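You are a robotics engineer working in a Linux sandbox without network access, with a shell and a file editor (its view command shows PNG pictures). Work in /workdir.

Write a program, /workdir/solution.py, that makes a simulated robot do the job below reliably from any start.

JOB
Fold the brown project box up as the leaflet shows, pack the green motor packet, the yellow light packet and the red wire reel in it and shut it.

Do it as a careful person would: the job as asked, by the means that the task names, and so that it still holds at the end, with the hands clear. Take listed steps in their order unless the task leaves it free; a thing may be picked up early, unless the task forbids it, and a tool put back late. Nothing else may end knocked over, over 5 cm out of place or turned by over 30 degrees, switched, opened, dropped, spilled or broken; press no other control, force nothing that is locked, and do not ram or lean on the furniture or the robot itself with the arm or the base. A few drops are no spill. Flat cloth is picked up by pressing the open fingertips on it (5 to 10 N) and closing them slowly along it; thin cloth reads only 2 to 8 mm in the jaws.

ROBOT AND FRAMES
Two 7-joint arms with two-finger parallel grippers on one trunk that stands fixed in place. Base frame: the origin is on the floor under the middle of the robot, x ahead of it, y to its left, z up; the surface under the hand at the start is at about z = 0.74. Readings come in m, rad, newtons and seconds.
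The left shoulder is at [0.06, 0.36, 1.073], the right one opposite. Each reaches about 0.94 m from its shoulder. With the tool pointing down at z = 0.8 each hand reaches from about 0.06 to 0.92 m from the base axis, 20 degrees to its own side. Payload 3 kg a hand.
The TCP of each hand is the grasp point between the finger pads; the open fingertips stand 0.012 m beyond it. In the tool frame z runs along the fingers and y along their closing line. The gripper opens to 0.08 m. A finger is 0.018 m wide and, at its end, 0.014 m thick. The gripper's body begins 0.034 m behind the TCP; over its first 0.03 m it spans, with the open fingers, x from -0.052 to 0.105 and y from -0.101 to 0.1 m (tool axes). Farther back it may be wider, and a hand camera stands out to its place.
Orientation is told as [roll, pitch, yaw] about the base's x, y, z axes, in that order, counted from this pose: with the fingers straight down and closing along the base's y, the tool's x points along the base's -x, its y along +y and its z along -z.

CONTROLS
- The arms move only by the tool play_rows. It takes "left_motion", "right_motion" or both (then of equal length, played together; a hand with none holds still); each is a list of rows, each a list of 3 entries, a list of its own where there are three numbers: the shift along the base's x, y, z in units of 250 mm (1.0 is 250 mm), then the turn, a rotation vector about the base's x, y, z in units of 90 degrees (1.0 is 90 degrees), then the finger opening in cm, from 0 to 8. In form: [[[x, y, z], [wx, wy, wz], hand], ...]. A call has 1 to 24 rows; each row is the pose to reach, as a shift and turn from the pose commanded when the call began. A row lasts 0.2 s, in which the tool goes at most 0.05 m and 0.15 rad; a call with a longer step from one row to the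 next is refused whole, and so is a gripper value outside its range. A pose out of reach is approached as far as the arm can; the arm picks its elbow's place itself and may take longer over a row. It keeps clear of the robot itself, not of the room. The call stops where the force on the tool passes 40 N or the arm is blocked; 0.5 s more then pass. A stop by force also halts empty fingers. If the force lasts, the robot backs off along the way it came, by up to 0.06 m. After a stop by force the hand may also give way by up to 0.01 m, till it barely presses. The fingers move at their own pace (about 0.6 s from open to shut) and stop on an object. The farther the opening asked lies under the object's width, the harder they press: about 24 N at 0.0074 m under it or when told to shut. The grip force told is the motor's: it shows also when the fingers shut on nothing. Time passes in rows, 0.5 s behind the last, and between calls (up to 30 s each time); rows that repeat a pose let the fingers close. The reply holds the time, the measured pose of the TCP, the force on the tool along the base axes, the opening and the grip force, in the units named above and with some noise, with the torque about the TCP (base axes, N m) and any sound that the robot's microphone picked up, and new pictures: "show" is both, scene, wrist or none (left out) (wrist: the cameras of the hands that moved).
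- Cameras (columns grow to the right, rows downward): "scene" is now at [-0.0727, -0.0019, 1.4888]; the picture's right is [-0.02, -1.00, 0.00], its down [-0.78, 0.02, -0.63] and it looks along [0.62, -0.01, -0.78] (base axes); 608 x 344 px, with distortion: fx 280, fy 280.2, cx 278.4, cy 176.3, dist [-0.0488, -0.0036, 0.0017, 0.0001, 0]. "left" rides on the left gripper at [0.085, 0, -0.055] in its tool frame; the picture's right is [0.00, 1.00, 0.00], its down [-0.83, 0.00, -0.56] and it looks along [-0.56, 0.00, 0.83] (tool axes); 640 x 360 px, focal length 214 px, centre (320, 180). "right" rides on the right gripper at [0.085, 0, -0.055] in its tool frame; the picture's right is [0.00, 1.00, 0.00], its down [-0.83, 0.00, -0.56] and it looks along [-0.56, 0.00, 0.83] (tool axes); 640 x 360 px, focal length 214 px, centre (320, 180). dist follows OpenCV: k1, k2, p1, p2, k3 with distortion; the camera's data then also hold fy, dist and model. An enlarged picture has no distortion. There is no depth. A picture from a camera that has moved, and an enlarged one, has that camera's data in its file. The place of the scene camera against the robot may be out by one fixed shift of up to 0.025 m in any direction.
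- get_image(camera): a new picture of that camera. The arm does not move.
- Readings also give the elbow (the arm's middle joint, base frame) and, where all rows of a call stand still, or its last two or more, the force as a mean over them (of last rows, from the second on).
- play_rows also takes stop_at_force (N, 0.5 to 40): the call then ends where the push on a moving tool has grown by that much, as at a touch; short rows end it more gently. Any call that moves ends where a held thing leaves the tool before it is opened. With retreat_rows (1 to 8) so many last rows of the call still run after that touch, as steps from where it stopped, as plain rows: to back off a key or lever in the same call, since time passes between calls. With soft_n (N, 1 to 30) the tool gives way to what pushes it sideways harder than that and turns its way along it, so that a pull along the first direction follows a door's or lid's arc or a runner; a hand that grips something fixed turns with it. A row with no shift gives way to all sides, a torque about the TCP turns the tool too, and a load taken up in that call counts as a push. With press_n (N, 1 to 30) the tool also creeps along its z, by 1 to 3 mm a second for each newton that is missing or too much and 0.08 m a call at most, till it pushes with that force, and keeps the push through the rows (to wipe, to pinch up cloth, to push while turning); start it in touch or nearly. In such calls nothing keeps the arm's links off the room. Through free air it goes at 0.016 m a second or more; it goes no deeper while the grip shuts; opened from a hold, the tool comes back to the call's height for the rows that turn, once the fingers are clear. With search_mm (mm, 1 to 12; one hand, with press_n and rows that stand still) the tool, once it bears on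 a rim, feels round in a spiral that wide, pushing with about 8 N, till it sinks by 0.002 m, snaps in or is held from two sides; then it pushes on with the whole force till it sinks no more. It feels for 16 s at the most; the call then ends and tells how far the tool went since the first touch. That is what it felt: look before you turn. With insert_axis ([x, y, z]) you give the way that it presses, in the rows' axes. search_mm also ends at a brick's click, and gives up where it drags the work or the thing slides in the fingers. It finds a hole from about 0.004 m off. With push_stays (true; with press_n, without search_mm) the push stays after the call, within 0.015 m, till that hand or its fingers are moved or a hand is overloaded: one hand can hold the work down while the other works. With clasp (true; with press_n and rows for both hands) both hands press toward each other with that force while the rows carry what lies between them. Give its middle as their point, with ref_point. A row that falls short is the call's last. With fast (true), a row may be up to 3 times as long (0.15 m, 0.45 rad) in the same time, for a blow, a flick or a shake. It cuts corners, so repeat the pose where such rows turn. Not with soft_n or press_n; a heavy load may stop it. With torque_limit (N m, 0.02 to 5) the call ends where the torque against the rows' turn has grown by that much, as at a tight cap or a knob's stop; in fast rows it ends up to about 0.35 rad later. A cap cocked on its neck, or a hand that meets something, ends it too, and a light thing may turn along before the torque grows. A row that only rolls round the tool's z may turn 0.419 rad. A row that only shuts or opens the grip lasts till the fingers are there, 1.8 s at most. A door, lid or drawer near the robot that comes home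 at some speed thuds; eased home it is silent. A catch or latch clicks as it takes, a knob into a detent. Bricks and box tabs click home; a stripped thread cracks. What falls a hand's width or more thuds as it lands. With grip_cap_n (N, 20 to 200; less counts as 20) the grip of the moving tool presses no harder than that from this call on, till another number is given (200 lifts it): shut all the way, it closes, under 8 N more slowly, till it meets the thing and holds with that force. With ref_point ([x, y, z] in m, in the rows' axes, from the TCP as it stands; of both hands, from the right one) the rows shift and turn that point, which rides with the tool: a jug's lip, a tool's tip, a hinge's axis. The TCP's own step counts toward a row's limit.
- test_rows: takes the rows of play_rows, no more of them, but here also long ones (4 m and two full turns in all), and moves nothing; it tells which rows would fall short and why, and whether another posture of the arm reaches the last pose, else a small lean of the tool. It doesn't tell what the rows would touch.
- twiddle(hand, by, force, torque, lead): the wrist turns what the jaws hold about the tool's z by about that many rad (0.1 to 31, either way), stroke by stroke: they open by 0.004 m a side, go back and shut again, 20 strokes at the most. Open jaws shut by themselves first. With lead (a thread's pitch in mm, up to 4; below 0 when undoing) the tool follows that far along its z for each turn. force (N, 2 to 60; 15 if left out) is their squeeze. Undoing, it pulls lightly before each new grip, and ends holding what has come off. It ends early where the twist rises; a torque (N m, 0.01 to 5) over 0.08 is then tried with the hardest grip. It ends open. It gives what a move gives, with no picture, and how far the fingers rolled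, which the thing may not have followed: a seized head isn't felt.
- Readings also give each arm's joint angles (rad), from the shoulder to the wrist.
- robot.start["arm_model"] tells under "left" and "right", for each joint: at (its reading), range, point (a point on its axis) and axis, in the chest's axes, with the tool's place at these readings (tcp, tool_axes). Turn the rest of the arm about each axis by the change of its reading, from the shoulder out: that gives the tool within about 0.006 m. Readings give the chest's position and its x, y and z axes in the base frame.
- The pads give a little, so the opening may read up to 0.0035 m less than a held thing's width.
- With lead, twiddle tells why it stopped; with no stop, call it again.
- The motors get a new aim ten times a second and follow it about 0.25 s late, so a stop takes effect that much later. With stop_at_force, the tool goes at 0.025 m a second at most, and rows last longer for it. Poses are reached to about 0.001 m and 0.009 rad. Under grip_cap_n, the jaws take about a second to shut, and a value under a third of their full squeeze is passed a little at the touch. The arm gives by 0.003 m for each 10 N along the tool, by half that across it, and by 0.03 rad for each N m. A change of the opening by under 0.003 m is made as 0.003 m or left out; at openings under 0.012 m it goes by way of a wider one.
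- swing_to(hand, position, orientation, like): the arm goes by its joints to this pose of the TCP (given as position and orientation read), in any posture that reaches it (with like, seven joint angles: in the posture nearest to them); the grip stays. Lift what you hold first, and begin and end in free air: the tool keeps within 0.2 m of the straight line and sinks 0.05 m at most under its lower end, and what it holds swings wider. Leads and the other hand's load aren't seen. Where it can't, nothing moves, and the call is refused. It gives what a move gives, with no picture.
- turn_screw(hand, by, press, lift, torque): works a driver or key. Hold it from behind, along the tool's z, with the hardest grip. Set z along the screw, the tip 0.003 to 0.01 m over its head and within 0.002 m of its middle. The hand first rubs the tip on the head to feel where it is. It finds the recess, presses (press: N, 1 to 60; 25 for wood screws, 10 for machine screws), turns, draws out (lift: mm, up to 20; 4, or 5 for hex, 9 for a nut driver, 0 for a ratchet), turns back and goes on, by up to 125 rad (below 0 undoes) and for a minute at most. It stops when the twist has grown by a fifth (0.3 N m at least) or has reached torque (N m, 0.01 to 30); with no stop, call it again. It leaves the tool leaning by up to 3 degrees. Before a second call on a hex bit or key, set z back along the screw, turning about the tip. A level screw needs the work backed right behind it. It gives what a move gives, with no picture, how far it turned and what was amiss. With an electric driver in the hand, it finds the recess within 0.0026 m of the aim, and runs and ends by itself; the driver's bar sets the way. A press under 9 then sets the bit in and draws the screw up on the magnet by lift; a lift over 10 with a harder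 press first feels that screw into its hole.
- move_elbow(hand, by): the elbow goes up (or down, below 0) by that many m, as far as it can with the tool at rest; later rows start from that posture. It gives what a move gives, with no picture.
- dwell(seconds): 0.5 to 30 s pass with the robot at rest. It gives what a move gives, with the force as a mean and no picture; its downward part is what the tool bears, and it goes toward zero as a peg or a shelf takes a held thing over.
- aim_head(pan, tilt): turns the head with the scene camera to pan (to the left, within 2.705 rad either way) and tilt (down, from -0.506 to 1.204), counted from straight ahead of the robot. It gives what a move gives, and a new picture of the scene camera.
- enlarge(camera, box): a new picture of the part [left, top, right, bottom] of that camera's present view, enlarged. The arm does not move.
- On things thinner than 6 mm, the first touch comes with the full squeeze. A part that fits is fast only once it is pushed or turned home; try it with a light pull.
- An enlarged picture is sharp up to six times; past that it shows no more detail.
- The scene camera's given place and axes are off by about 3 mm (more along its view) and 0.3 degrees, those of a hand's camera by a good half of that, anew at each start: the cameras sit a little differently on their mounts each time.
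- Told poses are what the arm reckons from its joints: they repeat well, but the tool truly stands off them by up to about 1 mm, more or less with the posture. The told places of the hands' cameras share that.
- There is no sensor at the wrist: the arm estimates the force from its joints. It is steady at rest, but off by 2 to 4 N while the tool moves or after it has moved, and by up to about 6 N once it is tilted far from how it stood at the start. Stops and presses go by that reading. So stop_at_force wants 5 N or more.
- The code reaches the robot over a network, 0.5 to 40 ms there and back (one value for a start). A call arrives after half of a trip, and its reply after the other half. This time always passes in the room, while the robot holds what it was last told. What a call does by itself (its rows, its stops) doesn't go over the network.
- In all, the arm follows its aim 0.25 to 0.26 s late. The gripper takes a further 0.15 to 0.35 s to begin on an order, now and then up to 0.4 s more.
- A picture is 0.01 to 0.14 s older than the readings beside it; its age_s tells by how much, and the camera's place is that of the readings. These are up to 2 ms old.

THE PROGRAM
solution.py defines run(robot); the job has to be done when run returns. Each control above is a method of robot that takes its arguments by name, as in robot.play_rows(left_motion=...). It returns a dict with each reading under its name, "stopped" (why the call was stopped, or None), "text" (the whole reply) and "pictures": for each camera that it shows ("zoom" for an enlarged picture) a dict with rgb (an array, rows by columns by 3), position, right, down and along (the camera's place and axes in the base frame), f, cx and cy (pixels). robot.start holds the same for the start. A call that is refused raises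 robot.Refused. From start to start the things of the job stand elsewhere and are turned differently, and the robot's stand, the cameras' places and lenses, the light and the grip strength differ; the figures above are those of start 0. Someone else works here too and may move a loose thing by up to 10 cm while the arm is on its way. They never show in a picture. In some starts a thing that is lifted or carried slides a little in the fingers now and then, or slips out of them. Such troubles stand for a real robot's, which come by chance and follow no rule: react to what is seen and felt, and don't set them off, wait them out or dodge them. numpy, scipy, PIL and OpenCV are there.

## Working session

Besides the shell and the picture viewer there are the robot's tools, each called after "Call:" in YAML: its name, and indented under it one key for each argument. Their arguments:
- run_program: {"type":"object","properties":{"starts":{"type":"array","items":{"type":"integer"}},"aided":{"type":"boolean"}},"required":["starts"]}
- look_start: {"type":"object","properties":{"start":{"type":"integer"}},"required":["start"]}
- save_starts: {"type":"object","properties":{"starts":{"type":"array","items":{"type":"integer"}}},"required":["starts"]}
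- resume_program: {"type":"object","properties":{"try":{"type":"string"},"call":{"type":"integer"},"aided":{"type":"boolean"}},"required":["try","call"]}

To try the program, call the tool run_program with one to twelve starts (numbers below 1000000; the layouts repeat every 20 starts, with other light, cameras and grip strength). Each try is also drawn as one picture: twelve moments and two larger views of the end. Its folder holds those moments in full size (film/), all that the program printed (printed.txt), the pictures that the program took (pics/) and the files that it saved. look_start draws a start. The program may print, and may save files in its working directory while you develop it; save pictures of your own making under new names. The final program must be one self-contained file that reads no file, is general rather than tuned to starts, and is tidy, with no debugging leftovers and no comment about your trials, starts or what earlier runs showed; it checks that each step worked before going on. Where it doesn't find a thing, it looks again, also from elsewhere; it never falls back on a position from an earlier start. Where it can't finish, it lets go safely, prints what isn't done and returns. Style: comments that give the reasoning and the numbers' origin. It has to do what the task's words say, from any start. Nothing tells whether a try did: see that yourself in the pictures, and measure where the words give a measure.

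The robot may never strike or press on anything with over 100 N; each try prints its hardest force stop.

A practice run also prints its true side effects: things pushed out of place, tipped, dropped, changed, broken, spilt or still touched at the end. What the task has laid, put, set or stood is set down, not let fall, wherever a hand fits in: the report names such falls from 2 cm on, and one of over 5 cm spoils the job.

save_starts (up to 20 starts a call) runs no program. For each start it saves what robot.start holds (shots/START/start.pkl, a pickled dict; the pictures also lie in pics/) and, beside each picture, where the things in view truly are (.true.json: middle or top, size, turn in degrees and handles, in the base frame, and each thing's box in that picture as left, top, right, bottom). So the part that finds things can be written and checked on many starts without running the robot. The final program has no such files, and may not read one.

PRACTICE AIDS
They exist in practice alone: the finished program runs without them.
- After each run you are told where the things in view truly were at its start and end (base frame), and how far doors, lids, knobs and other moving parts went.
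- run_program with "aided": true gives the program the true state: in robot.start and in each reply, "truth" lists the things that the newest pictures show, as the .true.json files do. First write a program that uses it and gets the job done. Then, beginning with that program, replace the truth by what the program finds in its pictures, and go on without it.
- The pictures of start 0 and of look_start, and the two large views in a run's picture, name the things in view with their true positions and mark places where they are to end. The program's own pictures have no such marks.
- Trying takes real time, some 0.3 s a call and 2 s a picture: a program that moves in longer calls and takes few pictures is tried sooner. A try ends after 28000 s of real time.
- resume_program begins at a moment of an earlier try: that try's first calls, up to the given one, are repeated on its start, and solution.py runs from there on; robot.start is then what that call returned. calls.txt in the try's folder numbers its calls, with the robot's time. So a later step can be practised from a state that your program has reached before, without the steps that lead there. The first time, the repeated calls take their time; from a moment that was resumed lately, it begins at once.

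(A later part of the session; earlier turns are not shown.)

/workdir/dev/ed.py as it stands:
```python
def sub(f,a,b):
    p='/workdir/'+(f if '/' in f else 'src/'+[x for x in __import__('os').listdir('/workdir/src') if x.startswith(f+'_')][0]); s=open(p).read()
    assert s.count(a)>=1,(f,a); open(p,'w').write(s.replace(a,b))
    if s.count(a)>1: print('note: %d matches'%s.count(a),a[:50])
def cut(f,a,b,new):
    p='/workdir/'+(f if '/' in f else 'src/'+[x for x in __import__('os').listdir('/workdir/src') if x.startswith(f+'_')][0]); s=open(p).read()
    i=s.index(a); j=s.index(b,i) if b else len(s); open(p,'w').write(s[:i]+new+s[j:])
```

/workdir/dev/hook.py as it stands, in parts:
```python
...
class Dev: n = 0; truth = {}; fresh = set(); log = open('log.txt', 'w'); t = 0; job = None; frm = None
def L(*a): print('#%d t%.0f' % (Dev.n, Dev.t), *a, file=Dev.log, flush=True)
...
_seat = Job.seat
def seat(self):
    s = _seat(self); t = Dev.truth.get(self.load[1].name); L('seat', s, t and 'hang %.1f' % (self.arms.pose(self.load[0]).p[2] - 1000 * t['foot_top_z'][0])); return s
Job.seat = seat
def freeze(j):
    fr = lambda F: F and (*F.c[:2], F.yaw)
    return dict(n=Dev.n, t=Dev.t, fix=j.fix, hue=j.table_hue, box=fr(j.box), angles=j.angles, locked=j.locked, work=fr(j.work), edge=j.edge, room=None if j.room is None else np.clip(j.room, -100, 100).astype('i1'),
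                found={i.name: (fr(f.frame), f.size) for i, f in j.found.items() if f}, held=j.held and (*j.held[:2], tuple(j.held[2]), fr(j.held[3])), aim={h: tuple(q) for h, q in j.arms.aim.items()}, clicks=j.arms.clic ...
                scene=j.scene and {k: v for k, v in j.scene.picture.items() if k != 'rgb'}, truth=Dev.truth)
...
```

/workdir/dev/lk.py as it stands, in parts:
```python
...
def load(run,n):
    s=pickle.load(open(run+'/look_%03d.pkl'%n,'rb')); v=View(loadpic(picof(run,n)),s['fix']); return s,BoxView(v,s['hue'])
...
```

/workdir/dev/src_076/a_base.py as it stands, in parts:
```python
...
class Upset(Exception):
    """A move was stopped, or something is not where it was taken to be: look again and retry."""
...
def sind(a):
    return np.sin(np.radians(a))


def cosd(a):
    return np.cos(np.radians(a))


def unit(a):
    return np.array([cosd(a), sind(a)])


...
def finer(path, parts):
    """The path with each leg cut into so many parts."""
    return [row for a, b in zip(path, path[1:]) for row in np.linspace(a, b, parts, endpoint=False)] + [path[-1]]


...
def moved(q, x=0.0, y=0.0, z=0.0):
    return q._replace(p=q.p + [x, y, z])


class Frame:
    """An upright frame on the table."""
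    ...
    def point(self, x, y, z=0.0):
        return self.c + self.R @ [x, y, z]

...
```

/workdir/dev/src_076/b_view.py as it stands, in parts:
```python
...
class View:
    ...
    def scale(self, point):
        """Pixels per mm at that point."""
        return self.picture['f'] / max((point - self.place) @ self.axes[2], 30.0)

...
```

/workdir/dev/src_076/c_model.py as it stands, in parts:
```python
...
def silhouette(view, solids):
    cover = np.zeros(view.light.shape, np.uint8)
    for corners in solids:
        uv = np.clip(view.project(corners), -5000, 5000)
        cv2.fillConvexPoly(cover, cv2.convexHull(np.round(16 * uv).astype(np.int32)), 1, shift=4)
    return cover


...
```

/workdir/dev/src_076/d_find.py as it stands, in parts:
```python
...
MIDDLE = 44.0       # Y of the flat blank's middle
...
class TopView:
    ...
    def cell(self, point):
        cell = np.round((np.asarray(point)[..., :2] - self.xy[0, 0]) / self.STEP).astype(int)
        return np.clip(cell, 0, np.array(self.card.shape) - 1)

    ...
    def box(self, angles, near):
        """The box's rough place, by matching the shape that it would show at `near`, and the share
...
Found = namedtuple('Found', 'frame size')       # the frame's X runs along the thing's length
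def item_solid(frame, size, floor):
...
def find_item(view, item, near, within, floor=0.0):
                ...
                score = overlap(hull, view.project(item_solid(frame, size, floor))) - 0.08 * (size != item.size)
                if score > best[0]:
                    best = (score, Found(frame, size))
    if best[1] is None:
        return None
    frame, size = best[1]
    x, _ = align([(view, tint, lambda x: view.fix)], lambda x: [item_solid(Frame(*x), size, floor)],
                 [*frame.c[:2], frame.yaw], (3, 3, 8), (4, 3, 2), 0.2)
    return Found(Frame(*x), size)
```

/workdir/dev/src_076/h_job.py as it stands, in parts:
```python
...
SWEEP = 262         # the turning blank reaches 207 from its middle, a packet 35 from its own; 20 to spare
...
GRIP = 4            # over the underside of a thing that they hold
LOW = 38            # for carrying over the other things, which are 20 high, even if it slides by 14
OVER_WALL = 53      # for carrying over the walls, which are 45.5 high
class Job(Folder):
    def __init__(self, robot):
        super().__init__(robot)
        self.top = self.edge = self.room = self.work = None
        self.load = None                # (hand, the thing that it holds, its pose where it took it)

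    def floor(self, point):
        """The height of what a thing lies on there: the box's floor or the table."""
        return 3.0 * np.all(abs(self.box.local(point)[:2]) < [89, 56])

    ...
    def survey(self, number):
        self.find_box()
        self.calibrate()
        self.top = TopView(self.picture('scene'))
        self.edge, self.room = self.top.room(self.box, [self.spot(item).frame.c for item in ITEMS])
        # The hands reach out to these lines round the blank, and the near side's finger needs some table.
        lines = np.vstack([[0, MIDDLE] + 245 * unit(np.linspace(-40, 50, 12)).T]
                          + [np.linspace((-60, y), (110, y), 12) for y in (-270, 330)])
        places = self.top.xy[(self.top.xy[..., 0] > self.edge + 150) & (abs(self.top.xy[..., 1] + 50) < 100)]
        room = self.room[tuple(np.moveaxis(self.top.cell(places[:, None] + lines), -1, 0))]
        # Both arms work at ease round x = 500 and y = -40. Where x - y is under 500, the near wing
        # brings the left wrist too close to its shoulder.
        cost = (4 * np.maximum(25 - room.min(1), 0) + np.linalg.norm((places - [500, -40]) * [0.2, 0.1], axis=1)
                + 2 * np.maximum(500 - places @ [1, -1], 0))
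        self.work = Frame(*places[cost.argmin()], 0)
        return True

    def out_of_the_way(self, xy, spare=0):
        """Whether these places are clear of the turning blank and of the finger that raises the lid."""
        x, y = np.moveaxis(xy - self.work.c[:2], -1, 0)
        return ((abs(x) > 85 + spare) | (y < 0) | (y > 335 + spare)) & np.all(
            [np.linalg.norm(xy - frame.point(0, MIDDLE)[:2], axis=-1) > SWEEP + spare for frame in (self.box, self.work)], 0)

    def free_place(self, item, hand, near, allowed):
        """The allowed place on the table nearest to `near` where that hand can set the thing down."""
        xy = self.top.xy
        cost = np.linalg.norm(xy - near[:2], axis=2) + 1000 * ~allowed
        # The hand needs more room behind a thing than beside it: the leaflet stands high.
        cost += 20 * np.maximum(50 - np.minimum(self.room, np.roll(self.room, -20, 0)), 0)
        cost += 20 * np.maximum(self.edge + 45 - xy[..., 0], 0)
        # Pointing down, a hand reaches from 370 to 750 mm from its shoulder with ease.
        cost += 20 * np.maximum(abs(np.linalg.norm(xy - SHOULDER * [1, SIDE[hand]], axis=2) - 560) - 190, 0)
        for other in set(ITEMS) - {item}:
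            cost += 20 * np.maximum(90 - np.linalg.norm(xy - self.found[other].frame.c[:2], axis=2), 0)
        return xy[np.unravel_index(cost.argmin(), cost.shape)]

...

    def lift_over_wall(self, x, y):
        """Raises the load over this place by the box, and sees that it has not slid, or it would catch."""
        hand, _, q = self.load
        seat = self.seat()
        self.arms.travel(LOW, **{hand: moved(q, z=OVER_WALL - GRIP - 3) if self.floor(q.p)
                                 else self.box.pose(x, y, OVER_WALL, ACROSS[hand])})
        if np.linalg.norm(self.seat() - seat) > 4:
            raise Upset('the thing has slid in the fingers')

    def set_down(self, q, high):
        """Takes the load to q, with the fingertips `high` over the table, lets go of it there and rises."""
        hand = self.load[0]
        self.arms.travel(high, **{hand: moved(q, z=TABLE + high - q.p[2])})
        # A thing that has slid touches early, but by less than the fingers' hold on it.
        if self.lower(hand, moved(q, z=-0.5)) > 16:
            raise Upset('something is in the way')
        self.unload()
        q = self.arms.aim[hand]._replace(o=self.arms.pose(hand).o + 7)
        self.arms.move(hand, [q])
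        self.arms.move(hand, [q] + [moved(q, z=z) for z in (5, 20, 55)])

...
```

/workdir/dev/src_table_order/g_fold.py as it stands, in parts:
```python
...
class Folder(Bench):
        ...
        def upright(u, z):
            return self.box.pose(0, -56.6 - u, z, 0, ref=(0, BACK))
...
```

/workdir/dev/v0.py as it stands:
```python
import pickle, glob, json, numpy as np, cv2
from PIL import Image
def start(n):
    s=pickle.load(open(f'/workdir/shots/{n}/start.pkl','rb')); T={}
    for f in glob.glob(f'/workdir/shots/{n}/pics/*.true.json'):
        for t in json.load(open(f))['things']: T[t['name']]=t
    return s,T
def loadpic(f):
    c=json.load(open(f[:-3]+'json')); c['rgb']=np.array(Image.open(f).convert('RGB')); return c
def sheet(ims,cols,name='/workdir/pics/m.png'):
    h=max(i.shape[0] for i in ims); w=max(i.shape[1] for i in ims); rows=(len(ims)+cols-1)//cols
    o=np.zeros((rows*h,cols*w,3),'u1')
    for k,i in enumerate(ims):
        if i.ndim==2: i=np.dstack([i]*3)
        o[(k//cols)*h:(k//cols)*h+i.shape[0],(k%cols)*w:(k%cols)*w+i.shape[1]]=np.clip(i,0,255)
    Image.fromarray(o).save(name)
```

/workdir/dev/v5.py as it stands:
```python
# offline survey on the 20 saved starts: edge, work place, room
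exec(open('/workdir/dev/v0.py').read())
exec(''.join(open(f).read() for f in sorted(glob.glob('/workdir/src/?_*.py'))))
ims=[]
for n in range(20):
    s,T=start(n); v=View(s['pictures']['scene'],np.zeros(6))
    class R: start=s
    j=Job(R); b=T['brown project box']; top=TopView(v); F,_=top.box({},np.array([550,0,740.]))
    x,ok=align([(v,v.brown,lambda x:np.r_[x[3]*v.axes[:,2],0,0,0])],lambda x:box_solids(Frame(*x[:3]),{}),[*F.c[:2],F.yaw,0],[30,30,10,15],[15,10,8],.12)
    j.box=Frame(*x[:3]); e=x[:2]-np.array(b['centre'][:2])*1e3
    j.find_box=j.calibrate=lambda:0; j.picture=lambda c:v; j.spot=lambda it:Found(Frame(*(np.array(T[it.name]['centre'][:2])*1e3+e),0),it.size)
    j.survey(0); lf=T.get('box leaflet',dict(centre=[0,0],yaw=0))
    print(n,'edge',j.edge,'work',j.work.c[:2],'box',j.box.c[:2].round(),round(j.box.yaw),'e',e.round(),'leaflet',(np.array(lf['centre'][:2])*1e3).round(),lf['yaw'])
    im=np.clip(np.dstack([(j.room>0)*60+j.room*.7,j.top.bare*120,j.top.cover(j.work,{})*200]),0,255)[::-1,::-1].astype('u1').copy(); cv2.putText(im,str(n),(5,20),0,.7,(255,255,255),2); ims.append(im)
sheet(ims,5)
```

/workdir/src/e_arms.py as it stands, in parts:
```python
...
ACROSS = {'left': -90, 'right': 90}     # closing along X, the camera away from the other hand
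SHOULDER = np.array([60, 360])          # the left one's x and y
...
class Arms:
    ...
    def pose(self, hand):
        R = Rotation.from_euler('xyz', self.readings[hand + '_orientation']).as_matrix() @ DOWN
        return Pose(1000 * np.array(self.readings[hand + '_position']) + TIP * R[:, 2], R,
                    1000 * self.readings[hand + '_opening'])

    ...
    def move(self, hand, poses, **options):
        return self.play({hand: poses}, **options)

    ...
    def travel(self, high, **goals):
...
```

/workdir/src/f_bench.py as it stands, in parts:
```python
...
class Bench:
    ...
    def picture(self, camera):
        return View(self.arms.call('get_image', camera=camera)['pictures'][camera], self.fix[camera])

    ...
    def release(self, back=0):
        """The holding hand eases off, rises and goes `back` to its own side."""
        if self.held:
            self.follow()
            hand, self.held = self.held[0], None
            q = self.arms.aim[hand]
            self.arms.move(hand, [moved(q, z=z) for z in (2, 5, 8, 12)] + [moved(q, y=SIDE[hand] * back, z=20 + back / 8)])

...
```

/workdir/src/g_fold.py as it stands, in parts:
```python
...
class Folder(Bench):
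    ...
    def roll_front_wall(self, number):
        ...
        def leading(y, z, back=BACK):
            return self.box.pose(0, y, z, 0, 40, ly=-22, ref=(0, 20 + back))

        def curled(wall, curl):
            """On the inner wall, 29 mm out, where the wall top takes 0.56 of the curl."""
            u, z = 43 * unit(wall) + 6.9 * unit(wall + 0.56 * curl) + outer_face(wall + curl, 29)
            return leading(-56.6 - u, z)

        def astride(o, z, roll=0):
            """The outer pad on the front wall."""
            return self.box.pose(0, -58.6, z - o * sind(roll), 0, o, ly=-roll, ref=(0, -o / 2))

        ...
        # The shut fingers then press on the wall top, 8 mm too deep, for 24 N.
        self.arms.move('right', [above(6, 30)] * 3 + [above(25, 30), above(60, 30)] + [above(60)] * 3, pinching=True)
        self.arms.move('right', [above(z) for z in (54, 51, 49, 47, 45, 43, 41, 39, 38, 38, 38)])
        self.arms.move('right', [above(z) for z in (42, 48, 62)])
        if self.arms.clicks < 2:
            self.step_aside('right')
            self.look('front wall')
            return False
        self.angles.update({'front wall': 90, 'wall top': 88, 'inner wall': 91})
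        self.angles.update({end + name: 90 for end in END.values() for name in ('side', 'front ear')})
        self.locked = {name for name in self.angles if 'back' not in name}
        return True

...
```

View /workdir/pics/m.png

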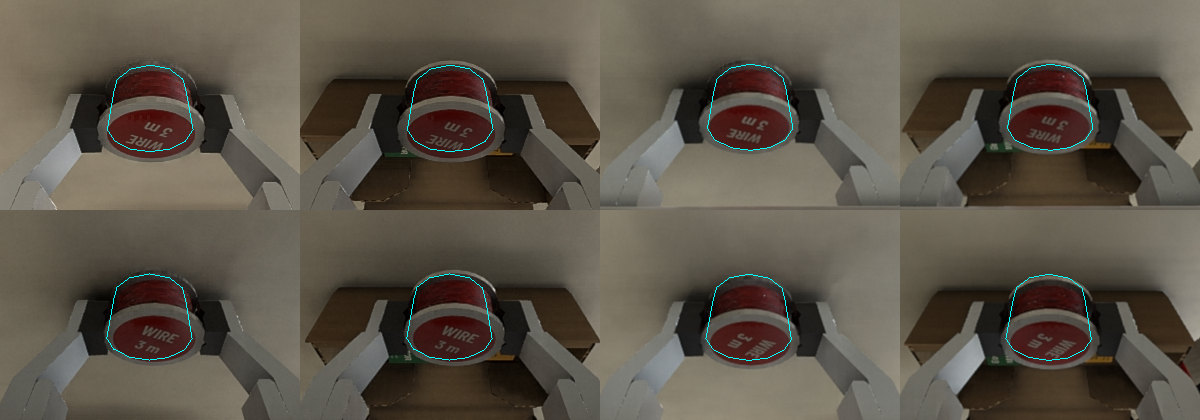

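```bash
cd /workdir && rm -rf dev/src_077 && cp -r src dev/src_077 && cat dev/ed.py && python3 - <<'EOF'
exec(open('/workdir/dev/ed.py').read())
# C: slide check
sub('d','''    return Found(Frame(*x), size)
''','''    return Found(Frame(*x), size)


def drift(before, after, solid, reach=24):
    """By how many mm the lettering on this solid has moved from one picture to the next."""
    a, b = (np.tanh(30 * (ndimage.gaussian_filter(view.light, 1) - ndimage.gaussian_filter(view.light, 2.5)))
            for view in (before, after))
    inside = ndimage.binary_erosion(silhouette(before, [solid]), iterations=4)
    rows, columns = ndimage.find_objects(inside.astype(int))[0]
    window = np.pad(b, reach)[rows.start:rows.stop + 2 * reach, columns.start:columns.stop + 2 * reach]
    score = cv2.matchTemplate(window, (a * inside)[rows, columns], cv2.TM_CCORR)
    return np.linalg.norm(np.subtract(np.unravel_index(score.argmax(), score.shape), reach)) / before.scale(solid.mean(0))
''')
cut('h','    def seat(self):','    def set_down(','''    def lift_over_wall(self, x, y):
        """Raises the load over this place by the box, and sees that it has not slid, or it would catch."""
        hand, item, q = self.load
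        before, (frame, size) = self.picture(hand), self.found[item]
        self.arms.travel(LOW, **{hand: moved(q, z=OVER_WALL - GRIP - 3) if self.floor(q.p)
                                 else self.box.pose(x, y, OVER_WALL, ACROSS[hand])})
        if drift(before, self.picture(hand), item_solid(frame, size, self.floor(q.p))) > 4:
            raise Upset('the thing has slid in the fingers')

''')
# A: work place
cut('h','        # The hands reach out to these lines','        self.work = ','''        # The hands reach out to these lines round the blank, whose floor has to lie well on the table.
        lines = np.vstack([[0, MIDDLE] + 245 * unit(np.linspace(-40, 50, 12)).T]
                          + [np.linspace((-60, y), (110, y), 12) for y in (-270, 330)])
        places = self.top.xy[(self.top.xy[..., 0] > self.edge + 120) & (abs(self.top.xy[..., 1] + 50) < 100)]
        room = self.room[tuple(np.moveaxis(self.top.cell(places[:, None] + lines), -1, 0))]
        # Both arms work at ease round x = 525 and y = -50. The wings take the left wrist farthest either way:
        # within 300 mm of its shoulder the arm would meet itself, and beyond 735 it is nearly stretched.
        near, far = (np.linalg.norm(places + wrist - SHOULDER, axis=1) for wrist in ((-210, 235), (225, 190)))
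        cost = (4 * np.maximum(25 - room.min(1), 0) + np.linalg.norm((places - [525, -50]) * [0.2, 0.1], axis=1)
                + 3 * np.maximum(300 - near, 0) + 3 * np.maximum(far - 735, 0))
''')
cut('h','    def out_of_the_way(','    def free_place(','''    def out_of_the_way(self, xy, spare=0):
        """Whether these places are clear of the blank as it slides to its work place and turns."""
        return np.all([np.linalg.norm(xy - frame.point(0, MIDDLE)[:2], axis=-1) > SWEEP + spare
                       for frame in (self.box, self.work)], 0)

''')
# B: lock
cut('g','        def astride(o, z, roll=0):','        self.angles.update({\'front wall\': 90, \'wall top\': 88','''        def astride(o, z, roll=0, out=0):
            """The outer pad on the upright front wall, or so far `out` from there."""
            return self.box.pose(0, -58.6 - out, z - o * sind(roll), 0, o, ly=-roll, ref=(0, -o / 2))

        def above(z, o=0):
            return self.box.pose(0, -53, z, 0, o)
        if self.angles['wall top'] + self.angles['inner wall'] < 60:
            self.arms.travel(70, right=moved(curled(30, 10), y=-15))
            self.arms.move('right', [curled(*row) for row in (
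                (30, 10), (45, 12), (60, 14), (72, 16), (82, 20), (88, 30), (90, 45), (90, 58))])
            # The leading finger's tip takes the inner wall down into the box...
            self.arms.move('right', [leading(y, z, 0) for y, z in ((-27, 59), (-24, 54), (-23, 49), (-23, 44), (-24, 39), (-26, 34))])
        else:
            # What is rolled already is taken between the fingers, and the trailing one sets it upright.
            out = 10 + 36 * cosd(self.angles['front wall'])
            self.arms.travel(75, right=astride(40, 75, 22, out))
            self.arms.move('right', [astride(40, z, 22, y) for z, y in finer([(60, out), (46, out), (41, 2), (34, 4)], 3)])
        self.angles.update({'front wall': 90, 'wall top': 70, 'inner wall': 90})
        # ...where the other hand has to make room for this one to come upright.
        self.release(back=100)
        # The tabs are longer than the wall is high: the pinch drags the inner wall up as it closes.
        self.arms.move('right', [astride(*row) for row in (
            (40, 29, 16), (40, 23, 9), (37, 17, 3), (36, 10), (32, 7), (26, 7), (26, 7), (21, 9), (21, 9), (16, 11),
            (16, 11), (12, 13), (12, 13), (8, 14), (8, 14), (0, 14), (0, 14), (0, 14))], pinching=True)
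        self.arms.move('right', [astride(0, z) for z in (12, 10, 8, 6, 4.5, 3, 2, 1, 0, 0, 0, 3, 5)], pinching=True)
        # Eased by 5 mm, the tabs find their slots; let go at once, they may spring past them.
        q = self.arms.aim['right']
        self.arms.move('right', [q._replace(o=14)] * 6, pinching=True)
        self.arms.move('right', [above(7, 70)] * 3 + [above(30, 70), above(66, 70), above(66)], pinching=True)
        # The shut fingers then press on the wall top, 8 mm too deep, for 24 N.
        self.arms.move('right', [above(z) for z in (66, 66, 60, 54, 51, 49, 47, 45, 43, 41, 39, 38, 38, 38)])
        self.arms.move('right', [above(z) for z in (42, 48, 62)])
        if self.arms.clicks < 2:
            raise Upset('the tabs have not clicked home')
''')
EOF
sed -i '/^_seat = Job.seat/,/^Job.seat = seat/d' dev/hook.py && python3 - <<'EOF'
s=open('/workdir/dev/hook.py').read()
s=s.replace("def freeze(j):","""_drift = drift
def drift(*a):
    d = _drift(*a); j = Dev.job; t = Dev.truth.get(j.load[1].name); L('drift %.1f' % d, t and 'hang %.1f' % (j.arms.pose(j.load[0]).p[2] - 1000 * t['foot_top_z'][0])); return d
def freeze(j):""")
open('/workdir/dev/hook.py','w').write(s)
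EOF
python3 dev/v5.py | cut -c1-60; grep -h 'find red' runs/07[67]*/log.txt | awk '{print $5,$9,$10,$11}' | paste - - - - - - | head -24
```

```text
def sub(f,a,b):
    p='/workdir/'+(f if '/' in f else 'src/'+[x for x in __import__('os').listdir('/workdir/src') if x.startswith(f+'_')][0]); s=open(p).read()
    assert s.count(a)>=1,(f,a); open(p,'w').write(s.replace(a,b))
    if s.count(a)>1: print('note: %d matches'%s.count(a),a[:50])
def cut(f,a,b,new):
    p='/workdir/'+(f if '/' in f else 'src/'+[x for x in __import__('os').listdir('/workdir/src') if x.startswith(f+'_')][0]); s=open(p).read()
    i=s.index(a); j=s.index(b,i) if b else len(s); open(p,'w').write(s[:i]+new+s[j:])
0 edge 364.0 work [524. -52.] box [527.   4.] -74 e [-14.   
1 edge 368.0 work [524. -52.] box [612.  40.] 94 e [-11.  -2
2 edge 304.0 work [476. -96.] box [488. -49.] -107 e [20.  3
3 edge 344.0 work [524. -60.] box [552. -40.] -95 e [16. -1.
4 edge 436.0 work [560.  48.] box [638.  87.] -118 e [ 6. 15
5 edge 276.0 work [ 448. -120.] box [463.  -4.] 55 e [-8.  0
6 edge 284.0 work [ 464. -104.] box [410. -34.] -77 e [ 1. 1
7 edge 280.0 work [496. -76.] box [415.  31.] -104 e [-5. 17
8 edge 276.0 work [524. -52.] box [602. -65.] 90 e [ -3. -11
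9 edge 376.0 work [512. -80.] box [616.  -9.] 49 e [-7. -4.]
10 edge 288.0 work [ 432. -140.] box [456. -28.] 62 e [ 5. 1
11 edge 272.0 work [ 476. -104.] box [500.  44.] 112 e [ -7.
12 edge 296.0 work [484. -88.] box [463.  96.] -84 e [ 12. -
13 edge 392.0 work [524. -52.] box [632. -77.] -113 e [14. -
14 edge 372.0 work [524. -52.] box [ 580. -128.] -59 e [ -7.
15 edge 300.0 work [ 476. -104.] box [474.  17.] -110 e [16.
16 edge 236.0 work [488. -84.] box [427. -36.] -81 e [-1. 16
17 edge 332.0 work [508. -60.] box [503.  27.] -57 e [  2. -
18 edge 332.0 work [524. -52.] box [ 493. -162.] -65 e [ 1. 
19 edge 292.0 work [ 416. -136.] box [488.  87.] 110 e [10. 
f892 e[-4.3 1.9] 77	f1209 e[-1.3 0.6] 77	f1209 e[-1.6 0.6] 77	f214 e[-1.6 0.6] 78	f1207 e[-1. 0.5] -58	f1198 e[ 2.2 -0.9]
f1207 e[-1.1 0.3] -58	f1198 e[ 2.1 -1.	f1207 e[ 2.1 -1.2]	f214 e[-0.1 -1.6] -57	f214 e[-0.9 1.9] -38	f214 e[-0.4 1.1] -77
f1152 e[-1.5 -0.4] -58	f1147 e[-1.4 -0.2] -58	f890 t0  	f875 t0  	f882 e[-0.8 -1.8] 31	f1074 e[-1. 0.] 33
f1068 e[-0.7 -0.1] 32	f1068 e[-0.8 -0. ]	f1068 e[-1. -0.] 33	f1068 e[-0.9 -0.1] 33	f1068 e[-0.9 -0.2] 32	f214 e[-1.6 -1. ]
f214 t0  	f214 t0  	f1154 e[-1.5 -1. ]	f1154 e[-1.6 -1. ]	f835 e[-1.3 2.7] -53	f1018 e[0.1 1.8] -52
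f1018 e[0.3 1.7] -52	f214 e[ 0.9 -0.7]	f1033 e[-0.5 1.6] -10	f1027 e[-0.7 1.5] -10	f1033 e[-0.6 1.5] -9	f1027 e[-0.6 1.6] -9
f1027 e[-0.6 1.5] -9	f214 e[-1.5 -0.7] -29	f214 e[-0.2 3. ]	f214 e[-0.6 0.8] -11	f1109 e[-0. 0.5] -18	f1118 e[-0.2 0.5] -18
f847 e[-2.1 3.6] -54	f1187 e[0.8 1.9] -54	f1187 e[1. 2.1] -54	f1187 e[0.8 1.8] -54	f1187 t0  	f832 t0  
f802 t0  	f834 e[4.3 0. ]	f1194 t0  	f832 t0  	f802 t0  	f831 e[4.2 0.3] -52
f1194 e[0.9 1.8] -55	f214 e[-0.8 -0.7] -71	f214 t0  	f214 t0  	f1129 e[-0.1 1.2] -53	f1132 e[-0.3 1.2] -62
f798 e[-2.9 2.1] 2	f973 e[-0.8 2.3] 2	f979 e[-0.5 2.5] 1	f214 e[-0.2 0.3] -19	f996 e[-1.4 2.8] 38	f996 e[-1.2 3.1] 38
f996 e[-1.3 2.7] 38	f996 e[-1.3 2.9] 38	f996 e[-1.3 3. ]	f214 e[-0.1 -0.3] 26	f214 e[-0.5 1.9] 39	f214 e[-0.6 3.1] 35
f1098 e[-0.6 2.1] 35	f1099 e[-1.2 1.1] 36	f822 e[-1.7 2.3] -86	f1013 e[-0.6 2.6] -86	f1019 e[-1. 2.4] -86	f214 e[-1.7 1.6] 75
f1066 e[-1. 1.8] -41	f1066 e[-0.9 2. ]	f1066 e[-0.9 1.9] -40	f1066 e[-0.8 2. ]	f1066 e[-0.8 2.1] -40	f214 e[-0.8 0.2] -59
f214 t0  	f214 t0  	f1154 e[-1.2 1.3] -45	f1154 e[-1.3 1.3] -46	f892 e[-4.2 1.6] 77	f1209 e[-1.3 0.5] 77
f1209 e[-1.4 0.4] 77	f214 e[-1.4 0.7] 79	f1207 e[-1.3 0.6] -57	f1207 e[ 2.1 -0.8]	f1207 e[-1.1 0.3] -57	f1207 e[-1.1 0.6] -57
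f1207 e[ 2. -0.8]	f214 e[-1.4 0.3] -56	f214 t0  	f214 t0  	f1176 e[-1.3 -0.1] -47	f1184 e[-1.3 -0.3] -48
f890 t0  	f875 t0  	f882 e[-0.6 -1.9] 31	f1074 e[-0.8 -0. ]	f1068 e[-0.8 -0.3] 32	f890 e[-1.5 1.2] 9
f1086 e[1.1 0.1] 9	f1086 e[1. 0.2] 8	f1086 e[1.1 0.2] 9	f1086 e[1. 0.2] 8	f1086 e[1.1 0.3] 9	f1086 e[1. 0.2] 9
f214 e[-0.4 -0.5] -10	f214 t0  	f214 t0  	f1156 e[ 0.6 -0.1]	f1156 e[0.6 0. ]	f948 e[-2.6 2.6] -16
f1194 e[-0.7 1. ]	f1187 e[3.2 0.3] -17	f214 e[-1.5 0.9] -26	f1154 e[0.2 1.3] 39	f1154 e[ 3.7 -0.4]	f1161 e[-0.2 1. ]
f798 e[-2.4 3.2] 2	f973 e[-1. 2.] 2	f975 e[-0.8 2.3] 3	f214 e[-1.6 1.7] -18	f996 e[-1.7 3.5] 37	f990 e[-1.6 3.6] 38
f990 e[-1.7 3.4] 37	f990 e[1.3 2.2] 37	f996 e[-1.7 3.4] 37	f214 e[-1.9 1.1] 28	f214 t0  	f214 t0  
f1095 e[-1.7 2. ]	f1095 e[-1.5 2.4] 31	f815 e[-6.2 1.7] -72	f1183 e[-3.1 1.5] -71	f1183 e[0.1 0.1] -71	f214 e[-2.3 0.5] -70
```

```bash
cd /workdir && grep -n 'find .* None' runs/07[67]*/log.txt | grep -v f214 | cut -c1-90; grep -n -B3 -A9 'find red f1187 None' runs/076_start2/log.txt | cut -c1-140 | head -30
```

```text
runs/076_start1/log.txt:14:#21 t22 find red f890 None None z10 t0
runs/076_start1/log.txt:15:#22 t22 find red f875 None None z10 t0
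runs/076_start2/log.txt:10:#17 t20 find green f847 None None z10 t0
runs/076_start2/log.txt:206:#197 t360 find red f1187 None None z10 t0
runs/076_start2/log.txt:208:#199 t362 find red f832 None None z10 t0
runs/076_start2/log.txt:209:#200 t362 find red f802 None None z10 t0
runs/076_start2/log.txt:336:#319 t613 find red f1194 None None z10 t0
runs/076_start2/log.txt:338:#321 t615 find red f832 None None z10 t0
runs/076_start2/log.txt:339:#322 t615 find red f802 None None z10 t0
runs/076_start7/log.txt:10:#17 t19 find green f822 None None z10 t0
runs/076_start7/log.txt:162:#158 t311 find green f1165 None None z10 t0
runs/076_start7/log.txt:164:#160 t314 find green f842 None None z10 t0
runs/077_start1/log.txt:14:#21 t22 find red f890 None None z10 t0
runs/077_start1/log.txt:15:#22 t22 find red f875 None None z10 t0
runs/077_start4/log.txt:163:#158 t320 find green f1371 None None z10 t0
runs/077_start4/log.txt:165:#160 t324 find green f895 None None z10 t0
203-#194 t360 look box 485,-42 y0.7 e[1.8 0.7] 0.7 sh0.91 mis0  | 
204-#195 t360 find green f1168 526,-158 y87 h20 e[1.4 1. ] -3 z10 t0
205-#196 t360 find yellow f1102 435,-162 y89 h18 e[2.5 0.5] -1 z9 t0
206:#197 t360 find red f1187 None None z10 t0
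207-#198 t362     l -33,442,230 o80 F0,1,-1 r -33,-357,230 o80 F-1,0,1 nBE90 fBE91 l[-122,42,116,151,-44,59,-63] e25,554,1333 r[-116,52,111,
208-#199 t362 find red f832 None None z10 t0
209-#200 t362 find red f802 None None z10 t0
210-#201 t362 find red f834 573,-362 y19 h20 e[4.3 0. ] -54 z10 t0
211-#201 t362 work 480,-44 edge 288.0 box 485,-42 y0.7 e[1.8 0.7] 0.7
212-#201 t362 == raise the back wall l[-122,42,116,151,-44,59,-63] e25,554,1333 r[-116,52,111,150,-52,67,-57] e29,-600,1293
213-#202 t365     l -33,443,230 o80 F-1,2,-2 r 2,-47,65 o80 F-1,-2,1 nBE90 fBE91 l[-122,42,116,151,-44,59,-63] e25,554,1333 r[-51,59,61,138,
214-#203 t365 look box 485,-42 y0.7 e[2.  0.6] 0.7 sh0.82 mis61  | 
215-#204 t367     l -33,443,230 o80 F-1,2,-2 r 3,-48,51 o80 F-4,-3,25 nBE90 fBE91 l[-122,42,116,151,-44,59,-63] e25,554,1333 r[-49,61,58,137
```

```bash
cd /workdir && python3 - <<'EOF'
exec(open('/workdir/dev/ed.py').read())
cut('h','        room = self.room[','        self.work = ','''        room = self.room[tuple(np.moveaxis(self.top.cell(places[:, None] + lines), -1, 0))].min(1)
        # From the arm model: the wrists' places for the near wing, the far wing and the near side, and
        # how far from its shoulder a wrist has to be for the arm neither to meet itself nor to be stretched.
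        near_wing, far_wing, near_side = (np.linalg.norm(places + wrist - SHOULDER * [1, side], axis=1)
                                          for wrist, side in (((-210, 235), 1), ((225, 190), 1), ((-155, -32), -1)))
        wanting = np.maximum([300 - near_wing, far_wing - 735, 320 - near_side, 8 - room, 25 - room], 0)
        # All else being equal, both arms work most at ease round x = 525 and y = -50.
        cost = [3, 3, 2, 6, 1] @ wanting + np.linalg.norm((places - [525, -50]) * [0.2, 0.1], axis=1)
''')
EOF
python3 dev/v5.py | cut -c1-34 | paste - - - -; dev/build v=2
```

```text
0 edge 364.0 work [524. -52.] box 	1 edge 368.0 work [524. -52.] box 	2 edge 304.0 work [476. -96.] box 	3 edge 344.0 work [524. -60.] box 
4 edge 436.0 work [560.  48.] box 	5 edge 276.0 work [ 456. -116.] bo	6 edge 284.0 work [ 464. -104.] bo	7 edge 280.0 work [496. -76.] box 
8 edge 276.0 work [524. -52.] box 	9 edge 376.0 work [512. -80.] box 	10 edge 288.0 work [ 452. -108.] b	11 edge 272.0 work [ 476. -104.] b
12 edge 296.0 work [484. -88.] box	13 edge 392.0 work [524. -52.] box	14 edge 372.0 work [524. -52.] box	15 edge 300.0 work [ 476. -104.] b
16 edge 236.0 work [492. -84.] box	17 edge 332.0 work [508. -60.] box	18 edge 332.0 work [524. -52.] box	19 edge 292.0 work [ 416. -116.] b
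1569 lines
```

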